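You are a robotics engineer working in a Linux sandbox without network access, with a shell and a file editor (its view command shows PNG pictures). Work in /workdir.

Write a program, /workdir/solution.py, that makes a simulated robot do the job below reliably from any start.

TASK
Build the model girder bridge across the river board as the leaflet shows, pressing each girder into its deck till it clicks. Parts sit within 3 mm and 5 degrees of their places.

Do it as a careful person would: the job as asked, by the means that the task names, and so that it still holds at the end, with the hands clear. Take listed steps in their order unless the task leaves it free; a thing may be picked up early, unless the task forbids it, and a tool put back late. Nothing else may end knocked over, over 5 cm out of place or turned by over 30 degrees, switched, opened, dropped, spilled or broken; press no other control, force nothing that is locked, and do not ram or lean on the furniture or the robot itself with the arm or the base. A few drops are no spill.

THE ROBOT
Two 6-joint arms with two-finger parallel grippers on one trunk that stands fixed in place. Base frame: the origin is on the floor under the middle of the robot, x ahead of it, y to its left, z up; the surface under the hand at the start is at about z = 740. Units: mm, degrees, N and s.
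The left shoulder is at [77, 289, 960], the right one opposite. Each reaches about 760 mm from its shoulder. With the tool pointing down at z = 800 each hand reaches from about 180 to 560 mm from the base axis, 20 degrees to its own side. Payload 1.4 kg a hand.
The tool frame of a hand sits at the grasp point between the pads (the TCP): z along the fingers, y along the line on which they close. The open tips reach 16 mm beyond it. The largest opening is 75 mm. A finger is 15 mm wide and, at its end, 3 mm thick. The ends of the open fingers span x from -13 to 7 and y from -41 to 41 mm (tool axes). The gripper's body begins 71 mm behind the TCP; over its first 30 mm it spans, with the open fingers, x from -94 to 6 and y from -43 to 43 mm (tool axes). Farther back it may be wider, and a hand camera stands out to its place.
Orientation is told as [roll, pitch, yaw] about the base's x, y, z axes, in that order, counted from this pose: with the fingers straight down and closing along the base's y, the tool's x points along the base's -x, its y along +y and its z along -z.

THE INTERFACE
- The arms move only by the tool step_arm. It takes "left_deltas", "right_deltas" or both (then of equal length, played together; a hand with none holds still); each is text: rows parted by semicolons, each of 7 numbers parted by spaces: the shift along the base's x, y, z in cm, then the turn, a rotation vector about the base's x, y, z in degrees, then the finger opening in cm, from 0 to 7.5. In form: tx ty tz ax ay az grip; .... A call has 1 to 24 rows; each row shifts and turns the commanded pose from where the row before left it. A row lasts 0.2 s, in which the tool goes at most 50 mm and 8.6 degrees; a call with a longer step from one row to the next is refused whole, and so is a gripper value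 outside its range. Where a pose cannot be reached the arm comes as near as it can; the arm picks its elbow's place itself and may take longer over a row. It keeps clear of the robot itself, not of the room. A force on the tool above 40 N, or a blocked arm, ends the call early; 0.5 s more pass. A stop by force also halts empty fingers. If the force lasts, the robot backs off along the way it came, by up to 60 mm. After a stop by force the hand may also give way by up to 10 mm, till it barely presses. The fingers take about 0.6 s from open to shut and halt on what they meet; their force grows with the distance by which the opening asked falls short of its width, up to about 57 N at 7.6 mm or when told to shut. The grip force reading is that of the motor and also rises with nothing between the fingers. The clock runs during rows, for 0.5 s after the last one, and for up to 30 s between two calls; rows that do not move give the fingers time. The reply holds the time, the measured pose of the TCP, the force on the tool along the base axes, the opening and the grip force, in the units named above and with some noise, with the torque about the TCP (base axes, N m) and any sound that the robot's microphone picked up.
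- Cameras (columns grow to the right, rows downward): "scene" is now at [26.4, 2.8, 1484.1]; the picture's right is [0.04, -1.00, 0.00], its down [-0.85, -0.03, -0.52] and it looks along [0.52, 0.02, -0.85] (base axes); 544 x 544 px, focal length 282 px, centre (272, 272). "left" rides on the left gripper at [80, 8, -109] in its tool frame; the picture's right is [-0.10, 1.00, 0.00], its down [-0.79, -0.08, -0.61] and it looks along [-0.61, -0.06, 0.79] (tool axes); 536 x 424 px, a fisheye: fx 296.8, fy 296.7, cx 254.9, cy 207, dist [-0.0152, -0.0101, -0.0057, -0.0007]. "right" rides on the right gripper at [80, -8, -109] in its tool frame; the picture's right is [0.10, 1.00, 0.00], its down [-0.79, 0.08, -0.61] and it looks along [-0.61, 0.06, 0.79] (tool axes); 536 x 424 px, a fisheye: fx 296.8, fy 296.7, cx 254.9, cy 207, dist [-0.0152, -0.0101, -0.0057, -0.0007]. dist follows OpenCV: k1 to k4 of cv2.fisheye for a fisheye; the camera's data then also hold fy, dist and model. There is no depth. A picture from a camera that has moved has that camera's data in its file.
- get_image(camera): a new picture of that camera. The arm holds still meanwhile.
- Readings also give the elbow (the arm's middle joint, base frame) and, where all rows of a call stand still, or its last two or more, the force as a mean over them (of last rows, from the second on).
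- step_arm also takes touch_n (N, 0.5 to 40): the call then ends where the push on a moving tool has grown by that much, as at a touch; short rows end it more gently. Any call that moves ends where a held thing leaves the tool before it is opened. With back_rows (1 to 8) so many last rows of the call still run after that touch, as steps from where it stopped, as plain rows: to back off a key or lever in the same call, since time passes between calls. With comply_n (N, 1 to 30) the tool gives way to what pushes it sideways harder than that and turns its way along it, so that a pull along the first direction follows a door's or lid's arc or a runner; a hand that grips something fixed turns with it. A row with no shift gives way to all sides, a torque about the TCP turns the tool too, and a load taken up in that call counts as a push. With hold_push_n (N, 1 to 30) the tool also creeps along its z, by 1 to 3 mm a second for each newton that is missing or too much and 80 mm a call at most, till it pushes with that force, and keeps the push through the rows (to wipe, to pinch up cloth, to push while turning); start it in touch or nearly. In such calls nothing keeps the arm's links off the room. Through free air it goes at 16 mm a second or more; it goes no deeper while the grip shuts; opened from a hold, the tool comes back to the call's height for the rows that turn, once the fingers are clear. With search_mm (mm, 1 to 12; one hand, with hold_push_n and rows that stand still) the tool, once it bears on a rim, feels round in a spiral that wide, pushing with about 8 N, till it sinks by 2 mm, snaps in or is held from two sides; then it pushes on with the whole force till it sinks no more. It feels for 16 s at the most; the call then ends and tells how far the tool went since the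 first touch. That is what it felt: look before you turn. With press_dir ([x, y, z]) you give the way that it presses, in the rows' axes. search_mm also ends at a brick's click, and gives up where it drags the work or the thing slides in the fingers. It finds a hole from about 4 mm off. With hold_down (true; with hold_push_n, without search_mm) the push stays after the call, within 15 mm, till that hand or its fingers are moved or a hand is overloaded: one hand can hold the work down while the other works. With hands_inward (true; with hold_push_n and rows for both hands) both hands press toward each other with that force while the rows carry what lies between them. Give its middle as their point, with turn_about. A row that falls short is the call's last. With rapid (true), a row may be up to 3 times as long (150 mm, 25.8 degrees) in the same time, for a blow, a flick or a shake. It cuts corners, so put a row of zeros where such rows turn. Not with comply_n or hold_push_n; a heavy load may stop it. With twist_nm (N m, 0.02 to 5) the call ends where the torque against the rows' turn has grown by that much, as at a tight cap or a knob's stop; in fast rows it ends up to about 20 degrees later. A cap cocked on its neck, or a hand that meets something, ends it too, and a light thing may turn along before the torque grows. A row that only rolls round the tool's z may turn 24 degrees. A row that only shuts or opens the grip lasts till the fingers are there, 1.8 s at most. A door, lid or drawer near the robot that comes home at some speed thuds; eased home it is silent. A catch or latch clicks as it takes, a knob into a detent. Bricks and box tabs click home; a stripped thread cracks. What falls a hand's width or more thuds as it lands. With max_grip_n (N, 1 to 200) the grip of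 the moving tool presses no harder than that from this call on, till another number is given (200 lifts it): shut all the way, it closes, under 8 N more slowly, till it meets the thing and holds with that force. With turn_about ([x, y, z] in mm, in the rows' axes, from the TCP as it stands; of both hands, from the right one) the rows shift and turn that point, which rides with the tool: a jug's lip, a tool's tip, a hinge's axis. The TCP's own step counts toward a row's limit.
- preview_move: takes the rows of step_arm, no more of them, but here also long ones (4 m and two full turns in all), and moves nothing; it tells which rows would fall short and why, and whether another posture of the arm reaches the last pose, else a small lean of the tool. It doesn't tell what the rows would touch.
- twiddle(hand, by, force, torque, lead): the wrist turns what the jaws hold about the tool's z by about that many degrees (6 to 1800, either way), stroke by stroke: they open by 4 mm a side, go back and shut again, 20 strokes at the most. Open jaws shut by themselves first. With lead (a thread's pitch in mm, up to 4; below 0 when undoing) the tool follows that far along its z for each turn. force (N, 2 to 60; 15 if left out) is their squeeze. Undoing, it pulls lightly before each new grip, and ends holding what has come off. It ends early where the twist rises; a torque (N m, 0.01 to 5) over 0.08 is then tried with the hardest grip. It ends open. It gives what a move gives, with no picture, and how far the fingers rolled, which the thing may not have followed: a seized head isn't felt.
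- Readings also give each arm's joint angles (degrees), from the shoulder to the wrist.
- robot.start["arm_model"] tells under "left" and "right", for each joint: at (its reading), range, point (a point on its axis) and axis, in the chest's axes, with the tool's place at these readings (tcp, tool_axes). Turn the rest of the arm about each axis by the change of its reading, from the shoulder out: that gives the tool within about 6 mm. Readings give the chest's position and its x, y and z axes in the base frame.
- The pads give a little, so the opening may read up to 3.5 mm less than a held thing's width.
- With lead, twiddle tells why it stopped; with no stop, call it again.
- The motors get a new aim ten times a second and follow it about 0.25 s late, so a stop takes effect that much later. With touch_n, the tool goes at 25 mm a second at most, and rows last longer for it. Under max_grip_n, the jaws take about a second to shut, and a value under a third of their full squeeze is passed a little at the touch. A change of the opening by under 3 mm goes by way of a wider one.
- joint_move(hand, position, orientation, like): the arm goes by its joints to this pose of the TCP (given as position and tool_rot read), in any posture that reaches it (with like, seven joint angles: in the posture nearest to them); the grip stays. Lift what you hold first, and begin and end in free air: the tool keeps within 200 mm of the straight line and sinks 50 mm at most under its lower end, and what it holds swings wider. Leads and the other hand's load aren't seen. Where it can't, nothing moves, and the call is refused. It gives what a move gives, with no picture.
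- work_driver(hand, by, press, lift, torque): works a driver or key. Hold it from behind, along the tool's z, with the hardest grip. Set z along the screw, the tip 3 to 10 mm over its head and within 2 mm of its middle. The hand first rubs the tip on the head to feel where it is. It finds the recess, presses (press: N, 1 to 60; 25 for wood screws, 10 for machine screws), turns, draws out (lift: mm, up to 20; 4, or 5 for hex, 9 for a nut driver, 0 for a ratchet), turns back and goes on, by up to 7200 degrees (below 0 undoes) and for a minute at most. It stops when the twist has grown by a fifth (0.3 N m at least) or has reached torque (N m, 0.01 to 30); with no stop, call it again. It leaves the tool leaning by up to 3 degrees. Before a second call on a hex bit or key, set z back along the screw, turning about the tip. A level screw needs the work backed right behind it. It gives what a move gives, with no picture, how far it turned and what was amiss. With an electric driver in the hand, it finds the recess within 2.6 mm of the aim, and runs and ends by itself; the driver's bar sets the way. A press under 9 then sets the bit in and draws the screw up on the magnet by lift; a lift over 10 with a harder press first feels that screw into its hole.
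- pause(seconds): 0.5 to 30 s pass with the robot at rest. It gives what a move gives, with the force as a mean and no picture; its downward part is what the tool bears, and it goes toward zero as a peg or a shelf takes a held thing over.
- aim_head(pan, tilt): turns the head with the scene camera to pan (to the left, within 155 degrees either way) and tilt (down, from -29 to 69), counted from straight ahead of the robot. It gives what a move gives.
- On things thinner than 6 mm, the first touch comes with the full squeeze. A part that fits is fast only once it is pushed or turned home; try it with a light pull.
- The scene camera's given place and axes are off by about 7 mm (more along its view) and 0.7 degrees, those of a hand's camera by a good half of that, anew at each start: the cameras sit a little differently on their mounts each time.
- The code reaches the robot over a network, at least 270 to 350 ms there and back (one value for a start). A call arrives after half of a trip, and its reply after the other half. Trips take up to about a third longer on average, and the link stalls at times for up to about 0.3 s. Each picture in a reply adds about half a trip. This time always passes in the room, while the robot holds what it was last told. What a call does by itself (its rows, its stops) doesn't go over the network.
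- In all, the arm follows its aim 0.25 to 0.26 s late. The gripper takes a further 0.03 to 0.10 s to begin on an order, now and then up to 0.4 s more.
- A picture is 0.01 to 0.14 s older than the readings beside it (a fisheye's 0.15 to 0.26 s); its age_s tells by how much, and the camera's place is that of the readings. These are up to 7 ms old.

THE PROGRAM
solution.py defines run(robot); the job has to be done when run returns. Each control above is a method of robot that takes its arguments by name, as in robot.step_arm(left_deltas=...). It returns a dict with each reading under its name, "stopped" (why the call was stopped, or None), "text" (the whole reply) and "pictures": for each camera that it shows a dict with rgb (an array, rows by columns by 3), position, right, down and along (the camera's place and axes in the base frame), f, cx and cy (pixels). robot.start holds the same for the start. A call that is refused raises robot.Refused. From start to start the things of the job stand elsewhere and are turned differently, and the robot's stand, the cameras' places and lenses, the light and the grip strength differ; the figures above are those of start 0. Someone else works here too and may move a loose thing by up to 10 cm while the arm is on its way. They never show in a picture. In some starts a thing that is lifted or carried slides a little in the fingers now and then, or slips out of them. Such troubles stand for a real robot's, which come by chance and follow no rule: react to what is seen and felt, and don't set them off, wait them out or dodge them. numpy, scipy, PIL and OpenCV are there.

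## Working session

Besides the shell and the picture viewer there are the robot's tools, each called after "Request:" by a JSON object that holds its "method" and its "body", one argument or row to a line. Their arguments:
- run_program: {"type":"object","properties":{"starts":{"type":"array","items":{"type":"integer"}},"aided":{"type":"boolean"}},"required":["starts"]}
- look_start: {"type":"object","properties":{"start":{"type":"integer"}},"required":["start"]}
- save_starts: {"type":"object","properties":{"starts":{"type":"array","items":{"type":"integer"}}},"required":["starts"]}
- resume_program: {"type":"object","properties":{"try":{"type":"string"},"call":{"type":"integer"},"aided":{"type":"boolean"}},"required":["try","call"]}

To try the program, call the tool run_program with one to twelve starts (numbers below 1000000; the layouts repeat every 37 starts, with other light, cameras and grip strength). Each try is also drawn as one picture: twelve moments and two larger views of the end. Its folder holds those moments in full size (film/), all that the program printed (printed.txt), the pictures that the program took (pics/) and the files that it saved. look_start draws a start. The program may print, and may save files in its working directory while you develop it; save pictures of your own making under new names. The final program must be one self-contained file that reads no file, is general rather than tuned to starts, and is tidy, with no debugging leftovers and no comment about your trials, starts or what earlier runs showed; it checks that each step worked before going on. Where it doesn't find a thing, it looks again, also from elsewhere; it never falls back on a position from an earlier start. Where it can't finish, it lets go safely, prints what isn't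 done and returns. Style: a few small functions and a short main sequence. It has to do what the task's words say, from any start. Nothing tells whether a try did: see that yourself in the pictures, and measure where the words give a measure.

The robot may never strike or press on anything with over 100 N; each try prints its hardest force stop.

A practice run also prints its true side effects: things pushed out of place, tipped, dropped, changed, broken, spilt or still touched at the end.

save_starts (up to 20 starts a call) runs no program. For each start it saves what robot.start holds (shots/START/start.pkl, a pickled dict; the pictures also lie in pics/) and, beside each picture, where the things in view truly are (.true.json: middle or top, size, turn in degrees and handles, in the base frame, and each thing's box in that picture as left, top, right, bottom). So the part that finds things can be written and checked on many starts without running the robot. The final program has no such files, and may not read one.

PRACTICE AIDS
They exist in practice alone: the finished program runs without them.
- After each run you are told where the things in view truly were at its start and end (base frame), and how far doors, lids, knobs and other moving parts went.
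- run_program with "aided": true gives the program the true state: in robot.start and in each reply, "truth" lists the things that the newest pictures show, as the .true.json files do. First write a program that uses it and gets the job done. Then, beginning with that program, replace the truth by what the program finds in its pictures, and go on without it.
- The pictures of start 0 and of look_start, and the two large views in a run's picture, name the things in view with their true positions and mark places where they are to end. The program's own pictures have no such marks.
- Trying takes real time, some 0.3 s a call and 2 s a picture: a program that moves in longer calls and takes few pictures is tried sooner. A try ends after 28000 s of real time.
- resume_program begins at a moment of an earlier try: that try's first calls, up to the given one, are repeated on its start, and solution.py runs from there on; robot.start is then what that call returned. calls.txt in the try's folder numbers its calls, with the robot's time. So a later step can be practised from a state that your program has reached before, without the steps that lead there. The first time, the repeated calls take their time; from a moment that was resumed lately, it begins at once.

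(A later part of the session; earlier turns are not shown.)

```bash
cd /workdir; awk '/install pier/{p=1} p' runs/023_start1/log.txt | cut -c1-190 | head -48; grep dragged runs/023_*/log.txt | cut -c1-200
```

```text
== install pier [0 0 40] call 236 t 449.4 cpu 85
  take pier left 177 3.9 [18 0 25] [0 -0.9 -0.3] [0 0.3 -0.9]
  swing left 237 at [359.1 291.1 817.6] miss [1.6 0.7 -2.4 -0.1 -0.4 0.2] q [-6 20 29 48 20 -99]
  #238 pier ok 0.74/40 0.74/41 0.31/-10 0.26/-20 0.18/-33 0.32/-14 0.75/41 0.75/41 0.75/42 d[-2.3 0.5 0 -0.1 -0.1 0.2] err[1.5 8.7 -0.4 0.6]
  move left 240 calls 2 miss [0.1 -0.2 0.2 0 0 0]
  #241 pier ok 0.74/44 0.74/44 0.74/44 d[-0.7 0.2 0.1 0 0.1 0.1] err[1.5 8.8 -0.3 0.6]
  move left 242 calls 1 miss [1.1 -0.5 0.3 0 0 0]
  #243 pier ok 0.66/33 0.66/33 0.65/32 d[-0.1 0.1 0.3 -0.1 -0.1 0] err[1.4 8.8 -0.2 0.5]
  move left 244 calls 1 miss [-0.1 0.5 0.5 -0.1 0 0.1]
  #247 pier ok 0.68/29 0.68/30 0.68/30 d[0.7 -0.1 -0.1 0 -0.1 0.1] err[0.7 8.9 -0.6 0.8]
   STOP 248 stopped in row 9 (left hand): the held thing left the tool; the commanded pose is now the measured one
   TEXT 248 ['heard: thud, thud', 'stopped in row 9 (left hand): the held thing left the tool; the commanded pose is now the measured one']
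Trying again: the left arm was stopped in row 9 (left hand): the held thing left the tool; the commanded pose is now the measured one.
   TRUTH [([331.0, 100.0, 27.0], -87.0, 69)]
  swing right 255 at [270 -440 975] miss [0.8 -0.8 -0.9 -0.1 -0.1 0.3] q [-35 3 12 73 -2 -2]
  swing left 256 at [371.3 279.9 1020.9] miss [2 0.9 0.7 0.3 -0.3 -0.4] q [-5 -7 14 55 1 -3]
  #257 river board ok 0.57/196 0.56/192 0.56/194 d[0.5 1.3 -1.5 0.1 0.1 0.1] err[2.5 8.2 0.8 0.9]
  #257 pier NO 0.29/-5 0.26/-6 0.12/-16 0.23/-8 0.17/-11 0.31/-5 0.12/-38 0.12/-38 0.19/-29 d[0 0 0 0 0 0] err
   TRUTH [([327.0, 84.0, 17.0], -90.0, 88)]
== install pier [0 0 40] call 257 t 494.0 cpu 94
  swing left 258 at [382.8 291.8 930.8] miss [-1.5 -0.3 -2.2 -0.2 0.4 -0.2] q [-3 14 8 59 0 -2]
  #259 river board ok 0.55/208 0.55/207 0.55/206 d[-0.3 1 -0.8 0 0.2 0.1] err[2.5 8.3 0.8 0.8]
  #259 pier NO 0.24/-10 0.24/-11 0.20/-15 0.23/-10 0.31/-6 0.13/-19 d[0 0 0 0 0 0] err
  swing left 260 at [287.8 291.8 930.8] miss [-0.2 -0.1 1.1 0.1 -0.3 0.4] q [-3 -6 31 57 0 -3]
  #261 river board ok 0.56/158 0.56/157 0.56/157 d[-2.2 -2 -1.7 0 0.2 -0.2] err[2.6 8.2 0.8 0.9]
  #261 pier NO 0.32/-11 0.33/-10 0.28/-15 0.34/-9 0.11/-23 0.08/-35 d[0 0 0 0 0 0] err
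  swing left 262 at [383 204.6 930.8] miss [1.3 -0.1 0.6 -0.1 -0.3 -0.5] q [-17 18 5 60 0 -2]
  #263 river board ok 0.61/233 0.62/233 0.62/234 d[-1 -0.2 -1.3 0.1 0.1 -0.1] err[2.6 8.1 0.8 0.9]
  #263 pier NO 0.14/-29 0.22/-16 0.11/-30 0.21/-20 0.07/-15 0.22/-14 d[0 0 0 0 0 0] err
  swing left 264 at [289 209.8 930.8] miss [-0.9 -0.6 1.8 -0.1 -0.2 0.2] q [-22 -1 27 57 0 -2]
  #265 river board ok 0.60/96 0.60/95 0.60/96 d[-1.5 0.2 -1.5 0 0.2 0] err[2.6 8.1 0.8 0.9]
  #265 pier NO 0.11/-23 0.07/-29 0.31/-11 0.08/-31 0.15/-15 0.10/-25 d[0 0 0 0 0 0] err
  swing left 266 at [387.3 379.7 930.8] miss [1.8 1.3 -0.5 0.1 0.2 0.2] q [12 17 6 59 0 -2]
  #267 river board ok 0.61/159 0.61/159 0.61/158 d[0.9 1.1 -1.2 0 0.1 0.1] err[2.6 8.1 0.8 0.8]
  #267 pier NO 0.06/-25 0.29/-8 0.22/-14 0.27/-10 0.08/-18 0.21/-13 d[0 0 0 0 0 0] err
  swing left 268 at [294.5 374.8 930.8] miss [-0.6 0.3 0.3 0.3 -0.1 0.3] q [16 -2 27 57 0 -3]
  #269 river board ok 0.60/114 0.60/113 0.60/114 d[-0.7 0.2 -1.1 0 0.2 0] err[2.6 8.1 0.8 0.7]
  #269 pier NO 0.33/-9 0.34/-8 0.34/-9 0.16/-23 0.31/-11 0.24/-20 d[0 0 0 0 0 0] err
  swing left 270 at [447.5 291.8 916.4] miss [0.6 -1.7 0.5 0 0 -0.6] q [-2 20 6 46 1 -2]
  #271 river board ok 0.60/257 0.61/259 0.60/257 d[-0.7 -0.9 -0.5 0 0 -0.1] err[2.6 8 0.8 0.7]
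  #271 pier NO 0.29/-9 0.08/-24 0.10/-29 0.12/-21 0.19/-13 0.29/-8 d[0 0 0 0 0 0] err
  swing left 272 at [225.3 291.8 939.7] miss [1.1 0.6 1.1 -0.3 -0.3 0.3] q [-4 -11 34 69 0 -4]
  #273 river board ok 0.56/30 0.58/32 0.60/25 d[-3.1 -0.3 -2.9 0 0.4 0] err[2.6 8 0.8 0.8]
  #273 pier NO 0.23/-18 0.30/-7 0.21/-21 0.23/-18 0.29/-9 0.21/-20 d[0 0 0 0 0 0] err
  swing left 274 at [447.9 207.7 916.4] miss [1.4 0.8 0.3 0.2 -0.3 -0.2] q [-14 23 2 47 0 -2]
  #275 river board ok 0.65/395 0.65/397 0.65/397 d[-0.8 -0.7 -0.3 0 0.1 0] err[2.6 8 0.8 0.8]
  #275 pier NO 0.16/-20 0.08/-29 0.20/-16 0.20/-15 0.19/-20 0.16/-20 d[0 0 0 0 0 0] err
  swing left 276 at [225.5 203.9 939.7] miss [-1.1 -1.2 -0.7 -0.2 -0.1 0.5] q [-30 -4 28 68 0 -1]
runs/023_start1/log.txt:   dragged river board goal 550 [552.4 41.2 740] yaw 4.0 calls 30 [-0.3 -0.1 0.4 5.8 -2.5 -0.4] [11.3 -1 -0.1] [522.3 38.5 776.7]
runs/023_start1/log.txt:   dragged river board goal 558 [556 44.7 740] yaw 4.6 calls 6 [0.1 0.1 -0.2 -3.3 0.6 -0.3] [-3.8 1.5 1.6] [525.7 41.9 776.7]
runs/023_start26/log.txt:   dragged river board goal 545 [544.2 137.7 740] yaw -0.2 calls 18 [-0.3 -0.3 1.3 8.2 -2.2 -0.4] [4.3 1.6 0.4] [516.6 137.6 778]
runs/023_start26/log.txt:   dragged river board goal 553 [552.7 140.9 740] yaw 0.2 calls 10 [-0.1 -0.4 0.1 -6.2 1.3 -0.6] [-11.1 4.1 -1.1] [525.3 141 778]
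runs/023_start26/log.txt:   dragged rack goal 473 [475.2 -239.2 740.3] yaw -16.2 calls 10 [0 -0.2 0.3 1.6 0.4 0.2] [5.3 -0.4 2.3] [450.1 -235.4 765.4]
runs/023_start26/log.txt:   dragged rack goal 481 [482.7 -238.6 740.3] yaw -16.2 calls 2 [-0.1 0 -0.2 -0.9 -0.1 -0.4] [-4.5 -0.5 2] [457.5 -234.9 765.4]
runs/023_start5/log.txt:   dragged river board goal 549 [550.5 -27.9 740.1] yaw -2.1 calls 18 [0.4 0.1 0.2 8.6 3.7 0.4] [5.8 -3.3 1.2] [520.9 -26.5 778.3]
runs/023_start5/log.txt:   dragged river board goal 557 [556.5 -30.1 740.1] yaw -2.1 calls 2 [0 0 0.2 -1.9 0.2 0.1] [2.6 2.9 6.1] [526.9 -29.1 778.2]
```

```bash
cd /workdir; awk '/install deck/{p=1} p' runs/023_start5/log.txt | grep -v '  move\|^  #\|TEXT.*stop' | cut -c1-190 | head -70
```

```text
== install deck [0 -92 76] call 254 t 527.7 cpu 105
  take deck right 96 1.7 [0 -15 12.5] [0 0.9 0.5] [0 0.5 -0.9]
  swing left 256 at [270 440 975] miss [1.7 -1.5 -3 -0.7 -0.1 0] q [36 6 9 75 -1 -3]
  swing right 257 at [420.6 -178.2 816.5] miss [2 1.7 -2.5 0.5 -0.1 -0.3] q [1 33 21 33 31 89]
  swing right 267 at [549.5 -139.2 865.8] miss [1.7 -0.2 -1.7 0.3 0 -0.2] q [5 54 -28 59 32 97]
  swing left 269 at [453.8 -85.9 931.8] miss [1.1 2.3 -2 0 -0.2 0.5] q [-46 31 -4 14 14 -17]
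   miss 273 [1 0.1 21.4 -0.1 0.2 0.3] [-5.7 -0.5 -0.4]
   miss 278 [-0.5 1.1 0.7 0 -0.3 -0.1] [-2.7 -2.6 4.7]
   settle 0 True [0.3 -0.7]
   miss 283 [-0.2 0.9 0.6 -0.1 -0.6 -0.1] [-1.1 0.9 -1.8]
== install deck [0 92 76] call 283 t 586.7 cpu 115
  take deck left 163 2.9 [0 15 12.5] [0 -0.8 0.6] [0 -0.6 -0.8]
   TEXT 284 ['right hand out of reach, approached as far as the arm can: row 13 (row 13: joint 4 at its end (1 is at the shoulder); short by 14.0 mm and 2.0 degrees)']
  swing right 285 at [270 -440 975] miss [-255.1 -118.4 -12.6 -19.7 15 27.3] q [-13 35 -29 65 20 51]
  swing left 287 at [425.1 131.7 811.9] miss [-3.4 -1.5 0.3 -0.5 0.2 -0.2] q [-2 40 19 29 -41 -96]
   STOP 295 stopped in row 4 (left hand): the held thing left the tool; the commanded pose is now the measured one
Trying again: the left arm was stopped in row 4 (left hand): the held thing left the tool; the commanded pose is now the measured one.
   TRUTH [([557.0, -113.0, 823.0], -91.0, 0), ([428.0, 89.0, 760.0], -90.0, 0)]
  swing right 302 at [270 -440 975] miss [-1.6 -2 0 -0.5 0.1 0.1] q [-33 5 9 72 1 0]
  swing left 304 at [380 131.3 937.8] miss [1.8 1.5 -3.6 0 -0.6 -0.2] q [-26 12 11 48 -3 -3]
   TRUTH [([557.0, -113.0, 823.0], -91.0, 0), ([428.0, 89.0, 760.0], -90.0, 0)]
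== install deck [0 92 76] call 305 t 637.8 cpu 120
  take deck left 159 6.1 [0 15 12.5] [0 -0.9 0.3] [0 -0.3 -0.9]
  swing left 307 at [425.2 114.9 821.9] miss [-0.9 -0.3 0.3 -0.6 0.1 1] q [-11 34 14 39 -21 -103]
  swing left 317 at [557.9 76.3 867.3] miss [0.9 0.7 -1.6 -0.5 0.2 -0.5] q [-12 65 -54 75 -21 -105]
  swing right 319 at [460.1 31.9 932.2] miss [2 1.9 0.3 0.9 0 -0.3] q [45 25 6 9 -17 15]
   miss 323 [0.4 -1 16.2 -0.1 -0.2 -0.1] [6.3 -0.9 -0.2]
   miss 328 [0.3 -1.3 8.3 -4.5 0.3 0.1] [2.9 0.4 8.6]
   settle 0 False [-0.2 0.8]
   miss 332 [3 3.3 14.1 0.8 -0.6 0.4] [-9 2.3 -1.2]
   miss 337 [-0.6 0.4 1.3 0 0.4 0] [-7.6 1 0]
   settle 1 True [0.3 0.2]
   miss 342 [-1.8 -0.4 1.2 0.1 -0.1 -0.2] [1 -0.1 -2.5]
== install girder [23.5 0 2] call 342 t 705.4 cpu 132
  take girder right 183 1.3 [0 0 67] [0 -0.6 0.8] [0 -0.8 -0.6]
   TEXT 343 ['left hand out of reach, approached as far as the arm can: row 9 (row 9: joint 4 at its end (1 is at the shoulder); short by 11.0 mm and 1.0 degrees)']
  swing left 344 at [270 440 975] miss [-198.5 264.8 101.5 15 -7.9 -35.7] q [-3 41 -12 63 -19 -77]
  swing right 346 at [444.4 -337.6 852.8] miss [0.6 -2.1 -2 -0.7 0.5 0.3] q [18 48 -2 61 -44 -62]
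  swing left 356 at [270 440 975] miss [0.5 2.3 1.6 0.2 0.2 0] q [35 6 10 74 -2 -3]
   TEXT 357 ['right hand out of reach, approached as far as the arm can: row 23 (row 23: joint 4 at its end (1 is at the shoulder); short by 9.0 mm and 2.0 degrees)']
   TEXT 358 ['right hand out of reach, approached as far as the arm can: row 2 (row 2: joint 4 at its end (1 is at the shoulder); short by 5.0 mm and 3.0 degrees)']
   TEXT 359 ['right hand out of reach, approached as far as the arm can: row 1 (row 1: joint 4 at its end (1 is at the shoulder); short by 10.0 mm and 1.0 degrees)']
  swing right 359 at [574.5 -128.3 921.6] miss [2.1 140.8 -82.8 64.9 54.8 -95.2] q [9 54 -69 79 -10 -9]
Trying again: a place is out of sight.
   TRUTH [([601.0, -257.0, 984.0], -131.0, 73), ([503.0, -374.0, 787.0], -91.0, 0), ([553.0, -375.0, 787.0], -91.0, 0), ([603.0, -375.0, 787.0], -91.0, 0)]
   TRUTH [([575.0, -263.0, 969.0], -141.0, 66), ([503.0, -374.0, 787.0], -91.0, 0), ([553.0, -375.0, 787.0], -91.0, 0), ([603.0, -375.0, 787.0], -91.0, 0)]
== install girder [23.5 0 2] call 364 t 756.3 cpu 138
  swing left 365 at [270 440 975] miss [2.1 -1.5 -2.6 0.1 0.2 0.1] q [36 6 9 75 -2 -2]
   TEXT 366 ['right hand out of reach, approached as far as the arm can: row 2 (row 2: joint 4 at its end (1 is at the shoulder); short by 8.0 mm and 1.0 degrees)']
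   TEXT 367 ['right hand out of reach, approached as far as the arm can: row 1 (row 1: joint 4 at its end (1 is at the shoulder); short by 6.0 mm and 3.0 degrees)']
  swing right 367 at [574.5 -128.3 921.6] miss [27.6 148.1 -43.8 56.3 47.5 -99.1] q [8 54 -61 81 -10 -9]
  swing left 369 at [425.6 -116.3 1058] miss [-3 0.3 5.7 -0.5 0 -0.4] q [-47 30 -28 38 -2 -2]
   miss 374 [54.8 -2.1 10.7 -7.5 2.7 -8.6] [5.3 -1.6 -1.5]
   STOP 376 stopped in row 5 (right hand): the force on the tool passed its limit at 40 N (the readings are from after the stop); the commanded pose is now the measured one
Trying again: the right arm was stopped in row 5 (right hand): the force on the tool passed its limit at 40 N (the readings are from after the stop); the commanded pose is now the measured o
   TRUTH [([566.0, -84.0, 860.0], 95.0, 2), ([503.0, -374.0, 787.0], -91.0, 0), ([553.0, -375.0, 787.0], -91.0, 0), ([603.0, -375.0, 787.0], -91.0, 0)]
   TRUTH [([570.0, -84.0, 885.0], 95.0, 1), ([503.0, -374.0, 787.0], -91.0, 0), ([553.0, -375.0, 787.0], -91.0, 0), ([603.0, -375.0, 787.0], -91.0, 0)]
== install girder [23.5 0 2] call 378 t 791.3 cpu 145
  swing left 380 at [270 440 975] miss [0.1 0.9 -0.7 -0.2 0.3 0] q [35 6 9 74 -2 -3]
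   STOP 381 stopped in row 2 (right hand): the force on the tool passed its limit at 40 N (the readings are from after the stop); the commanded pose is now the measured one
Trying again: the right arm was stopped in row 2 (right hand): the force on the tool passed its limit at 40 N (the readings are from after the stop); the commanded pose is now the measured o
   TRUTH [([569.0, -83.0, 879.0], 95.0, 0), ([503.0, -374.0, 787.0], -91.0, 0), ([553.0, -375.0, 787.0], -91.0, 0), ([603.0, -375.0, 787.0], -91.0, 0)]
   STOP 383 stopped in row 3 (right hand): the force on the tool passed its limit at 40 N (the readings are from after the stop); the commanded pose is now the measured one
Trying again: the right arm was stopped in row 3 (right hand): the force on the tool passed its limit at 40 N (the readings are from after the stop); the commanded pose is now the measured o
   TRUTH [([567.0, -83.0, 867.0], 95.0, 1), ([503.0, -374.0, 787.0], -91.0, 0), ([553.0, -375.0, 787.0], -91.0, 0), ([603.0, -375.0, 787.0], -91.0, 0)]
Traceback (most recent call last):
  File "solution.py", line 1617, in run
    try: (globals().get('trial') or _run)(robot)
         ~~~~~~~~~~~~~~~~~~~~~~~~~~~~~~~~^^^^^^^
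  File "solution.py", line 1534, in run
```

```bash
cd /workdir && ls && wc -l src/*.py dev/hooks.py
```

```text
build.sh
crop.py
dev
pics
runs
shots
solution.py
src
start0
v
   85 src/10_geometry.py
  214 src/20_shapes.py
  132 src/30_pictures.py
  139 src/40_filter.py
  217 src/50_arms.py
  110 src/60_site.py
  162 src/65_seeing.py
   44 src/70_plan.py
  215 src/80_skills.py
   47 src/85_boards.py
   72 src/87_mishaps.py
   88 src/90_job.py
  121 dev/hooks.py
 1646 total
```

```bash
cd /workdir && cat src/50_arms.py
```

```text
# ---------------------------------------------------------------- the arms

AXES = 'zyyyzx'
LINKS = (0, 0, 0), (20, 0, 0), (0, 0, 264), (245, 0, 60), (74, 0, 0), (0, 0, 0)
FLANGE = pose((166.3, 0, -44), spin('y', 90))
LIMITS = np.array([(-140, -80, -70, -86, -86, -116), (140, 110, 83, 86, 86, 116)])
STIFFNESS = np.array([5, 7, 7, .26, .27, .2]) * 1000
WOBBLE = np.array([.15, .2, .2, .35, .35, .35])


@lru_cache(64)
def chain(*joints):
    """The frames of the joints and of the tool, counted from the arm's foot."""
    frames = [np.eye(4)]
    for axis, link, angle in zip(AXES, LINKS, joints):
        frames.append(frames[-1] @ pose(link, spin(axis, angle)))
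    return frames[1:] + [frames[-1] @ FLANGE]


def solve(tools):
    """The joint angles for tool poses counted from the arm's foot. Out of reach, the elbow is straight."""
    row_x, row_y, row_z, _ = np.moveaxis(tools @ inv(FLANGE), (-2, -1), (0, 1))
    pan = np.arctan2(row_y[3], row_x[3])
    ahead, aside = np.cos(pan) * row_x + np.sin(pan) * row_y, np.cos(pan) * row_y - np.sin(pan) * row_x
    pitch = np.arctan2(-row_z[0], ahead[0])
    out, up = ahead[3] - 20 - 74 * np.cos(pitch), row_z[3] + 74 * np.sin(pitch)
    upper, fore = 264, np.hypot(245, 60)
    bend = np.arccos(np.clip((out ** 2 + up ** 2 - upper ** 2 - fore ** 2) / (2 * upper * fore), -1, 1))
    shoulder = np.arctan2(out, up) - np.arctan2(fore * np.sin(bend), upper + fore * np.cos(bend))
    elbow = bend - np.arctan2(245, 60)
    wrist = pitch - shoulder - elbow, np.arcsin(np.clip(aside[0], -1, 1)), np.arctan2(-aside[2], aside[1])
    return np.degrees(np.stack([pan, shoulder, elbow, *wrist], -1))


def stride(start, end, pace):
    """How many rows it takes from one pose to the other, at so many mm a row."""
    return (norm(gap(start, end).reshape(2, 3), axis=1) / (pace, 7.6)).max()


def clearance(points, bodies):
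    """How far each set of points keeps from the table and from the bodies, up to 30 mm."""
    result = np.minimum(points[..., 2] - TABLE, 30)
    for body in bodies:
        result = np.minimum(result, distance(carry(inv(body.pose()), points), body.solids))
    return result.min(-1)


def load_points(tools, points):
    return points @ tools[:, :3, :3].mT + tools[:, None, :3, 3]


def hand_points(tools, opening):
    """Points all over the hand, for each of the tool poses."""
    return load_points(tools, HAND_SKIN + HAND_JAWS * np.reshape(opening, (-1, 1, 1)))


def hand_room(tools, opening, bodies):
    """The clearance of the hand in each pose. Girders could pass between its points, so theirs are tried as well."""
    girders = np.vstack([np.zeros(3)] + [carry(body.pose(), body.points[::11]) for body in bodies if body.name == 'girder'])
    inside = distance((girders - tools[:, None, :3, 3]) @ tools[:, :3, :3], hand_shape(0)[10:]).min(1)
    return np.minimum(inside, clearance(hand_points(tools, opening), bodies))


class Arm(Frame):
    """The true pose of a hand: the joint readings plus the errors of the arm's mount and of its joints."""

    def __init__(self, world, robot, name, side):
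        self.robot, self.name, self.side = robot, name, side
        self.foot = pose((60, 300 * side, 960))
        mount = Frame(world, None, self.foot, (4, 4, 4, 1.2, 1.2, 1.2))
        super().__init__(world, mount, np.zeros(18), np.r_[[2] * 6, WOBBLE, [.6] * 6])
        self.hand = Body(world, 'hand', hand_shape(75), self)
        self.links = [Body(world, 'link', solids, self) for solids in link_shapes()]
        self.joints = self.held = self.other = None
        self.read(robot.start)
        self.rest, self.opening = self.joints, 75
        self.bracket = inv(self.foot @ chain(*self.joints)[-1]) @ camera_pose(robot.start['pictures'][name])
        self.camera = Camera(world, self, self.bracket, (3, 3, 4, .4, .4, .4))

    @staticmethod
    def blend(joints):
        """How the unknowns add up to each joint's error: a fixed part, a wandering one and one that goes with the roll."""
        roll = np.radians(joints[5])
        return np.hstack([np.eye(6), np.eye(6), np.kron([np.sin(roll), np.cos(roll)], np.eye(6)[:, 3:])])

    def frames(self):
        return self.parent.pose() @ chain(*self.joints + self.blend(self.joints) @ self.local)

    def pose(self):
        return self.frames()[-1]

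    def screws(self):
        return np.array([adjoint(frame)[:, 3 + 'xyz'.index(axis)] for frame, axis in zip(self.frames(), AXES)]).T

    def motions(self):
        return self.screws() @ self.blend(self.joints)

    def correct(self, change):
        self.local = self.local + change

    def note(self, reading):
        """Takes in a read tool pose. The farther the joints have gone, the less of their wandering is known."""
        joints = solve(inv(self.foot) @ reading)
        if self.joints is not None:
            travel = np.abs(joints - self.joints)
            kept, slot, cov = np.exp(-(travel + travel.mean()) / 20), self.slot[6:12], self.world.cov
            self.local = self.local * np.r_[np.ones(6), kept, np.ones(6)]
            cov[slot] *= kept[:, None]
            cov[:, slot] *= kept
            cov[slot, slot] += (1 - kept ** 2) * WOBBLE ** 2
        self.joints = joints

    def read(self, reply):
        self.note(pose(reply[self.name + '_position'], spin('xyz', reply[self.name + '_tool_rot']) @ DOWN))
        self.width, self.force = reply[self.name + '_grip_width'], np.array(reply[self.name + '_ft_force'])
        self.hand.solids, frames = hand_shape(round(self.width)), chain(*self.joints)
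        for link, frame in zip(self.links, frames[2:]):
            link.local = inv(frames[-1]) @ frame

    def joints_for(self, tools):
        """The joint readings at which the tool truly has these poses."""
        joints = solve(inv(self.parent.pose()) @ tools)
        roll = np.radians(joints[..., 5:])
        fixed, wandering, sine, cosine = np.split(self.local, (6, 12, 15))
        return joints - fixed - wandering - np.sin(roll) * np.r_[0, 0, 0, sine] - np.cos(roll) * np.r_[0, 0, 0, cosine]

    def margin(self, tools):
        joints = self.joints_for(tools)
        return np.minimum(joints - LIMITS[0], LIMITS[1] - joints).min(-1)

    def play(self, way, **options):
        """Sends the command along a list of joint angles."""
        tools = [chain(*self.rest)[-1]]
        for start, end in zip([self.rest, *way], [*way, way[-1]]):
            count = int(stride(tools[-1], chain(*end)[-1], 45)) + 1
            tools += [chain(*joints)[-1] for joints in np.linspace(start, end, count + 1)[1:]]
        rows = [' '.join(f'{value:.4f}' for value in np.r_[gap(a, b), self.opening] / (10, 10, 10, 1, 1, 1, 10))
                for a, b in zip(tools, tools[1:])]
        self.rest = way[-1]
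        for first in range(0, len(rows), 24):
            reply = self.robot.step_arm(**{self.name + '_deltas': ';'.join(rows[first:first + 24])}, **options)
            self.world.read(reply)
            if reply['stopped']:
                self.rest = self.joints
                raise Trouble(f'the {self.name} arm was {reply["stopped"]}')

    def way(self, goal, count, arch=0):
        """Joint angles that ease from the present command to the goal, with the hand raised on the way."""
        phase = np.pi * np.arange(1, count + 1)[:, None] / count
        tools = [chain(*joints)[-1] for joints in self.rest + (goal - self.rest) * (1 - np.cos(phase)) / 2]
        return np.clip(solve(pose(np.sin(phase) * (0, 0, arch)) @ tools), *LIMITS)

    def go(self, goal, arch=0, pace=40):
        goal = np.clip(goal, *LIMITS)
        tools = [chain(*joints)[-1] for joints in self.way(goal, 20, arch)]
        self.play(self.way(goal, int(21 * max(stride(a, b, pace) for a, b in zip(tools, tools[1:]))) + 1, arch))

    def reach(self, tool):
        """A short move that allows for the lag that the arm now has behind its command."""
        self.go(self.joints_for(tool) + self.rest - self.joints, pace=20)

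    def relax(self):
        """Takes the command back to where the arm is, so that it presses no more."""
        self.go(self.joints, pace=20)

    def move(self, tool, within=2):
        """A short move through free air, repeated against sag and friction till the fingertips are there."""
        for _ in range(5):
            self.reach(tool)
            self.rest = self.joints
            miss = gap(self.pose(), tool)
            if norm(miss[:3]) + .7 * norm(miss[3:]) < within:
                break

    def slide(self, tool):
        """A straight move through free air."""
        start, change = self.pose(), gap(self.pose(), tool)
        count = int(norm(change[:3]) / 12) + 1
        tools = [pose(start[:3, 3] + change[:3] * share, twist(change * share)[:3, :3] @ start[:3, :3])
                 for share in np.arange(1, count + 1) / count]
        self.play(np.clip(self.joints_for(np.array(tools)) + self.rest - self.joints, *LIMITS))
        self.rest = self.joints

    def obstacles(self):
        return self.world.obstacles() + [body for body in self.world.bodies() if body.parent is self.other]

    def swing(self, tool):
        """A long move, in an arch high enough to clear everything."""
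        goal, others, share = self.joints_for(tool), self.obstacles(), np.linspace(0, 1, 32)
        load = carry(self.held.local, self.held.points[::3]) if self.held else np.zeros((1, 3))
        lowest = min(norm(gap(self.pose(), tool)[:3]) / 6, 40)

        def room(arch):
            errors = self.blend(goal) @ self.local
            tools = self.parent.pose() @ np.array([chain(*joints + errors)[-1] for joints in self.way(goal, 32, arch)])
            rooms = np.minimum(hand_room(tools, max(self.width, self.opening), others), clearance(load_points(tools, load), others))
            wanted = np.minimum(22, np.minimum(rooms[0] + 80 * share, rooms[-1] + 80 - 80 * share))
            return min((rooms - wanted).min(), -2)

        self.go(goal, max(lowest + np.array([0, 30, 60, 100, 150, 210]), key=room))
        self.rest = self.joints

    def grip(self, opening, force=200):
        self.opening = min(opening, 75)
        self.play([self.rest] * 4, max_grip_n=force)

    def grips(self, part, grasp):
        width = part.kind.widths[grasp]
        return max(width - 5, 1) < self.width < width + 3

    def holds(self):
        return bool(self.held) and self.grips(self.held, self.held.grasp)

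    def strain(self, point, force):
        """How far the joints give way under a force that the hand exerts at a point."""
        screws = self.screws()
        return (np.degrees(screws[:3].T) + np.cross(screws[3:].T, point)) @ force / STIFFNESS
```

```bash
cd /workdir && cat src/60_site.py src/65_seeing.py src/70_plan.py
```

```text
# ---------------------------------------------------------------- the parts and how they can be held

PAD = np.array([-2, 0, 8])
ACROSS, ALONG, UPRIGHT = spin('z', 90), np.eye(3), spin('x', 90)
STANDING = [np.eye(4)]
MASONRY = 'abutment', 'footing', 'pier'


def tipped(axis, rise, angles=(90,)):
    return [pose((0, 0, rise), spin(axis, angle * sign)) for angle in angles for sign in SIGNS]


def peg_pinches(x, y, z):
    return [((x, y, z + 12.5), spin('z', yaw), 6, 6) for yaw in range(0, 180, 30)]


def pinches(closing, width, cost, xs, ys, zs):
    """Places for the pads: the point between them, the turn that takes y to their line, the width and a cost."""
    return [(point, closing, width, cost + norm(point[:2]) / 30) for point in grid(xs, ys, zs)]


class Kind:
    """A sort of part: its shape, how it can lie, how deep it goes onto its seat and all the ways to hold it."""

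    def __init__(self, name, solids, rests, depth, firm, loose=(), turns=(0, 180)):
        self.name, self.solids, self.rests, self.depth, self.turns = name, solids, rests, depth, turns
        self.squeeze = 200 if name == 'girder' else 22
        self.level = TABLE + {'deck': 10, 'bracing': 10, 'river board': 0, 'rack': 0}.get(name, 3)
        angles = grid(range(0, 360, 10), (0, 180))
        every = [*firm, *loose]
        tools = np.vstack([pose(point, closing @ spin('yz', angles)) @ pose(-PAD) for point, closing, *_ in every])
        widths, costs = np.repeat([pinch[2:] for pinch in every], len(angles), axis=0).T
        openings = np.minimum(widths + 14, 75)
        skin = hand_points(tools, openings)
        free = distance(skin, solids).min(1) > .7
        self.grasps, self.widths, self.openings, self.costs = tools[free], widths[free], openings[free], costs[free]
        self.firm, self.doubts = np.flatnonzero(free) < len(firm) * len(angles), np.zeros((2, free.sum()))
        skin = np.hstack([skin[free], hand_points(backed(self.grasps, 50), self.openings)])
        reaches = (skin @ unit(np.delete(grid(*[(-1, 0, 1)] * 3), 13, 0)).T).max(1)
        self.clash = np.where((reaches[:, None] + reaches[:, ::-1]).min(-1) > -8, np.inf, 0)


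def kit():
    """The kinds of things, by name."""
    kinds = [
        Kind('river board', river_shape(), STANDING, 0, peg_pinches(-22, 0, 20),
             pinches(spin('y', -15) @ ACROSS, 0, 0, [-88], [0], [18])),
        Kind('rack', rack_shape(), STANDING, 0, pinches(ACROSS, 13, 0, (-75, -25), [0], [20])),
        Kind('abutment', abutment_shape(), STANDING + tipped('x', 20), 10,
             pinches(ALONG, 40, 0, (-22, 0, 22), [0], [42]),
             pinches(UPRIGHT, 56, 1, (-24, 24), [-10], [28]) + pinches(UPRIGHT, 66, 1, (-24, 24), [13], [33])
             + peg_pinches(0, -6.5, 56), turns=[0]),
        Kind('footing', footing_shape(), STANDING, 10, pinches(ALONG, 42, 0, (-20, 0, 20), [0], [15]),
             peg_pinches(-22, 0, 20) + peg_pinches(22, 0, 20)),
        Kind('pier', pier_shape(), STANDING + tipped('x', 17), 9, pinches(ALONG, 34, 0, (-18, 0, 18), [0], [25]),
             pinches(UPRIGHT, 36, 1, (-22, 22), [0], [18]) + peg_pinches(0, -8.7, 36) + peg_pinches(0, 8.7, 36)),
        Kind('deck', deck_shape(), STANDING, 9, pinches(ACROSS, 58, 0, [0], (-55, -15, 15, 55), [12.5])),
        Kind('girder', girder_shape(), STANDING + tipped('y', 2.5, (20, 45, 68, 90)), 8,
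             pinches(ACROSS, 5, 0, [0], (-47, -24, 0, 24, 47), [67]) + pinches(UPRIGHT, 11, 8, [0], (-26, 26), [67.5]),
             pinches(ACROSS, 4.4, 2, [0], (-62, 62), [47]) + pinches(UPRIGHT, 65, 1, (-9.5, 9.5), (-20, 20), [40.5])),
        Kind('bracing', bracing_shape(), STANDING, 8, pinches(ACROSS, 58, 0, [0], (-25, 0, 25), [11])
             + pinches(ALONG, 5.8, 6, [0], [0], [11]) + pinches(ACROSS, 9, 8, (-23.6, 23.6), (-24, 24), [11]))]
    return {kind.name: kind for kind in kinds}


class Part(Body):
    def __init__(self, world, kind):
        super().__init__(world, kind.name, kind.solids)
        self.kind, self.seated, self.clicked = kind, False, False
        self.grasp = self.tried = self.home = None

    def doubt_grasp(self):
        """Makes the grasp last tried, and those from about the same direction, less likely to be chosen."""
        if self.tried:
            side, grasp = self.tried
            self.kind.doubts[side] += 3 * (self.kind.grasps[:, :3, 2] @ self.kind.grasps[grasp, :3, 2] > .95)

    def group(self):
        """The part with all that rides on it."""
        return [self] + [body for body in self.world.bodies() if body.parent is self]


class Site(World):
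    """The robot and the kit on the table."""

    def __init__(self, robot):
        super().__init__()
        self.robot = robot
        self.arms = [Arm(self, robot, 'right', -1), Arm(self, robot, 'left', 1)]
        self.arms[1].other, self.arms[0].other = self.arms
        self.head = Camera(self, Frame(self, None, np.eye(4), np.zeros(6)), np.eye(4), (5, 5, 8, .5, .5, .5))
        counts = {'abutment': 2, 'deck': 2, 'girder': 4, 'bracing': 2}
        self.parts = {name: [Part(self, kind) for _ in range(counts.get(name, 1))] for name, kind in kit().items()}
        (self.river,), (self.rack,) = self.parts['river board'], self.parts['rack']
        self.stand = Body(self, 'stand', [block(0, 0, 324, 860, 790, 893, 'black')]
                          + [block(60, 300 * side, 130, 130, 890, 990, 'black') for side in SIGNS])
        self.leaflet = Body(self, 'leaflet', [block(220, 0, 200, 460, 0, 300, 'other')])
        self.leaflet.local, self.part = flat(700, 0, TABLE), self.river

    def read(self, reply):
        self.part.clicked |= self.part.name == 'girder' and ('snap' in reply['text'] or 'click' in reply['text'])
        for arm in self.arms:
            arm.read(reply)

    def arm_at(self, y):
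        return self.arms[int(y > 0)]

    def obstacles(self, *but):
        resting = [body for body in self.bodies() if not isinstance(body.parent, Arm) and body not in but]
        return resting + [self.stand, self.leaflet]
# ---------------------------------------------------------------- looking and finding

SIGHT = np.array([-.36, 0, .93])


def look(arm):
    picture = arm.robot.get_image(camera=arm.name)['pictures'][arm.name]
    arm.camera.loosen((.03, .03, .03, .01, .01, .01))
    return View(picture, arm.camera, arm.hand.solids[:10])


def effort(arm, tools):
    """The cost of hand poses that can also be left upward and backward. It grows toward the joints' limits."""
    margin = np.min([arm.margin(each) for each in (tools, raised(tools, 30), backed(tools, 50))], 0)
    return np.where(margin > 0, 8 * np.exp(-np.abs(margin) / 7), np.inf)


def parked(arm):
    return norm(arm.pose()[:3, 3] - (270, 440 * arm.side, 975)) < 30


def park(arm):
    if not parked(arm):
        arm.swing(flat(270, 440 * arm.side, 975, 35 * arm.side) @ pose(turn=DOWN))


def make_way(arm):
    if not arm.other.held:
        park(arm.other)


def obscurity(arm, tools, part):
    """From 0 to 2 for each hand pose: how edge-on its camera sees a part, plus how much of it the other arm hides."""
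    points = carry(part.pose(), part.points[::len(part.points) // 24])
    sights = (tools @ arm.bracket)[:, None, :3, 3] - points
    lines = points[:, None] + sights[:, :, None] * np.linspace(.1, .8, 12)[:, None]
    hidden = clearance(lines, [arm.other.hand, *arm.other.links]) < 0
    return 1 - np.abs(unit(sights) @ part.pose()[:3, 0]).mean(1) + hidden.mean(1)


def gaze(arm, point, way, lean=0, turn=0, held=None):
    """Turns a hand's camera on a point from some way off, with about the wished lean and turn."""
    make_way(arm)
    heading = np.degrees(np.arctan2(*(point - arm.foot[:3, 3])[1::-1]))
    leans, turns, ways = grid(range(-30, 60, 10), range(-90, 91, 15), way * np.array([1, 1.2, 1.5])).T
    tools = pose(point, spin('yz', np.c_[-leans, heading + turns]) @ DOWN) @ pose(-arm.bracket[:3, 3] - np.outer(ways, SIGHT))
    cost = effort(arm, tools) + np.abs(leans - lean) / 10 + np.abs(turns - turn) / 20 + 10 * ways / way
    cost += 30 - hand_room(tools, 75, arm.obstacles()) + np.maximum(860 - tools[:, 2, 3], 0)
    if held:
        cost += 15 * obscurity(arm, tools, held)
    if cost.min() == np.inf:
        raise Trouble('a place is out of sight')
    arm.opening = 75
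    arm.swing(tools[cost.argmin()])
    return arm


def guesses(site, view, part, middle, radius, rests):
    """The likeliest places of a part near a point, by the colours that its faces would cover."""
    shapes = [(inv(part.pose()) @ body.pose(), body.solids) for body in part.group()]
    faces = [(carry(local, points), normals @ local[:3, :3].T, paint)
             for local, solids in shapes for points, normals, paint in [face_points(solids, 400 // len(shapes))]]
    points, normals, paint = map(np.concatenate, zip(*faces))
    odds = view.odds([body for body in site.bodies() if body not in part.group() + [site.river]])

    def places(tries):
        return pose(np.c_[tries[:, :2], np.zeros(len(tries))], spin('z', tries[:, 2:3])) @ rests[tries[:, 3].astype(int)]

    def best(tries, count, blur):
        evidence = np.log(.1 + cv2.GaussianBlur(odds, (0, 0), blur))
        seen = (inv(view.place) @ places(tries)).astype(np.float32)
        spots = points.astype(np.float32) @ seen[:, :3, :3].mT + seen[:, None, :3, 3]
        facing = -(normals.astype(np.float32) @ seen[:, :3, :3].mT * spots).sum(-1) / norm(spots, axis=-1) ** 3
        score = (np.maximum(facing, 0) * evidence[(*view.index(view.pixels(spots)), paint)]).sum(1)
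        tries, kept = tries[np.argsort(-score)], []
        while len(tries) and len(kept) < count:
            kept.append(tries[0])
            tries = tries[(np.abs(tries - tries[0]) > (15, 15, 25, .5)).any(1)]
        return np.array(kept)

    offsets = np.linspace(-radius, radius, int(radius / 8) + 2)
    tries = grid(middle[0] + offsets, middle[1] + offsets, range(-80, 360 // len(part.kind.turns) - 80, 20), range(len(rests)))
    for count, spread in (40, 6), (20, 3), (12, 1.5):
        tries = best(tries, count, spread / 2)
        tries = np.vstack([tries] + [tries + RANDOM.normal(size=tries.shape) * (spread, spread, spread, 0) for _ in range(40)])
    return places(best(tries, 6, .7))


def has_room(site, part):
    """Whether a part, where it is thought to be, is clear of the things that are known."""
    others = site.obstacles(*part.group())
    twins = [norm(middle_of(other) - middle_of(part)) < 12 for other in others if other.name == part.name]
    return not any(twins) and clearance(carry(part.pose(), part.points), others) > -8


def choose(site, view, part, options, least):
    """Fits a part to a view from each of the options (place, spread, trust) and keeps the best fit, if there is one."""
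    before, best, state = site.state(), 0, site.state()
    for place, spread, trust in options:
        if place is None:
            part.loosen(spread)
        else:
            part.attach(None, spread, place)
        merit = site.match(view, part.group(), least)
        merit -= (1 - trust) * (merit + 20)
        if merit > best and (place is None or has_room(site, part)):
            best, state = merit, site.state()
        site.restore(before)
    site.restore(state)
    return bool(best > 0)


def stays(part):
    """The options that a part is where it was, or has slid on its support or between the pads."""
    normal = np.abs(part.local[1 if isinstance(part.parent, Arm) else 2, :3])
    spread = np.r_[1.1 - normal, .1 + normal]
    return [(None, .1 * spread, 1), (None, 2 * spread, .9)] + [(None, 7 * spread, .8)] * (not part.seated)


def see(site, view, part):
    """Brings the place of a part up to date. Tells whether it is about where it was thought to be."""
    return choose(site, view, part, stays(part), .3 if part.parent or part in (site.river, site.rack) else .4)


def find(site, view, part, middle, radius):
    """Looks for a part all over a region of a view. Tells whether it was found."""
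    board = part in (site.river, site.rack)
    by_water = not board and norm(site.river.pose()[:2, 3] - middle[:2]) < 240
    heights = (part.kind.level, TABLE + 20) if by_water or part.name == 'girder' else (part.kind.level,)
    rests = np.array([raised(rest, height) for rest in part.kind.rests for height in heights])
    spread = (4, 4, .5, .1, .1, 2) if board else [4] * 6
    options = [(place, spread, .8) for place in guesses(site, view, part, middle, radius, rests)]
    return choose(site, view, part, options + stays(part) * part.known, .42)


def middle_of(part):
    return carry(part.pose(), part.points.mean(0))


def gaze_at(site, part):
    middle = middle_of(part)
    view = look(gaze(site.arm_at(middle[1]), middle, 150 + np.ptp(part.points[:, 1]) / 2, 15))
    see(site, view, site.river)
    return view


def search(site, parts):
    """Looks for the unknown ones among the parts, ever farther from where they should be, and each find again from near."""
    missing = [part for part in parts if not part.known]
    spots = grid(range(260, 660, 95), range(-540, 620, 105))
    spots = missing and spots[np.argsort(norm(spots - middle_of(missing[0])[:2], axis=1))[:24]].tolist()
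    for spot in spots:
        view = look(gaze(site.arm_at(spot[1]), np.r_[spot, TABLE + 10], 320))
        see(site, view, site.river)
        for part in missing:
            part.known = find(site, view, part, np.array(spot), 170)
        for part in [part for part in missing if part.known]:
            view, part.known = gaze_at(site, part), False
            part.known = find(site, view, part, middle_of(part), 90)
        missing = [part for part in missing if not part.known]
        if not missing:
            return
# ---------------------------------------------------------------- planning

def hold_costs(site, part, places):
    """The cost of holding a part, for each arm, each of the places and each grasp."""
    tools = places[:, None] @ part.kind.grasps
    costs = np.array([effort(arm, tools) for arm in site.arms])
    costs += np.maximum(TABLE + 105 - (tools @ site.arms[0].bracket)[..., 2, 3], 0) / 8
    able = costs.min(0) < np.inf
    openings = np.broadcast_to(part.kind.openings, able.shape)[able]
    for way in 0, 40:
        room = hand_room(backed(tools[able], way), openings, site.obstacles(part))
        costs[:, able] += np.where(room > -3, 5 * np.exp(-np.abs(room) / 4) - 10 * np.minimum(room, 0), np.inf)
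    return costs


def meeting_costs(site, part, places):
    """The same for a handover, where each wrist should keep to its own side."""
    wrists = backed(places[:, None] @ part.kind.grasps, 170)[..., 1, 3]
    return hold_costs(site, part, places) + [np.maximum(90 - arm.side * wrists, 0) / 8 for arm in site.arms]


class Route:
    """The best ways to bring a part to its seat: straight, by a rest on the water, or from hand to hand.

    For each arm and grasp, `options` has the cost of the remaining way by each stop, and `onward` the least of them.
    """

    def __init__(self, site, part, base, seat):
        kind, river = part.kind, site.river.pose()
        seats = np.array([seat @ flat(0, 0, 0, turn) for turn in kind.turns])
        rests = np.array([flat(-20, y, 20, yaw) for y, yaw in grid((-90, 90), range(0, 360, 30))])[:24 * (kind.name in MASONRY)]
        turns = grid((0, -90, 90), range(0, 360, 30))
        meetings = pose((max(river[0, 3] - 150, 340), 0, 890), spin('yz', turns)) @ pose(-part.points.mean(0))
        self.stops = [(what, place) for what, places in (('seat', seats), ('rest', rests), ('meeting', meetings)) for place in places]
        seat = hold_costs(site, part, base.pose() @ seats) + np.where(kind.firm, kind.doubts[:, None], np.inf)
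        rest = hold_costs(site, part, river @ rests)
        meeting = meeting_costs(site, part, meetings) + np.abs(turns[:, :1]) / 30
        self.onward = seat.min(1) + kind.costs
        for _ in range(2):
            retake = (rest + self.onward[:, None]).min((0, 2))[:, None]
            takeover = [[(kind.clash[:, cost < np.inf] + cost[cost < np.inf]).min(1, initial=np.inf) for cost in costs]
                        for costs in (meeting + self.onward[:, None])[::-1]]
            self.options = np.hstack([seat, rest + retake + 10, meeting + takeover + 12])
            self.onward = self.options.min(1) + kind.costs + kind.doubts
```

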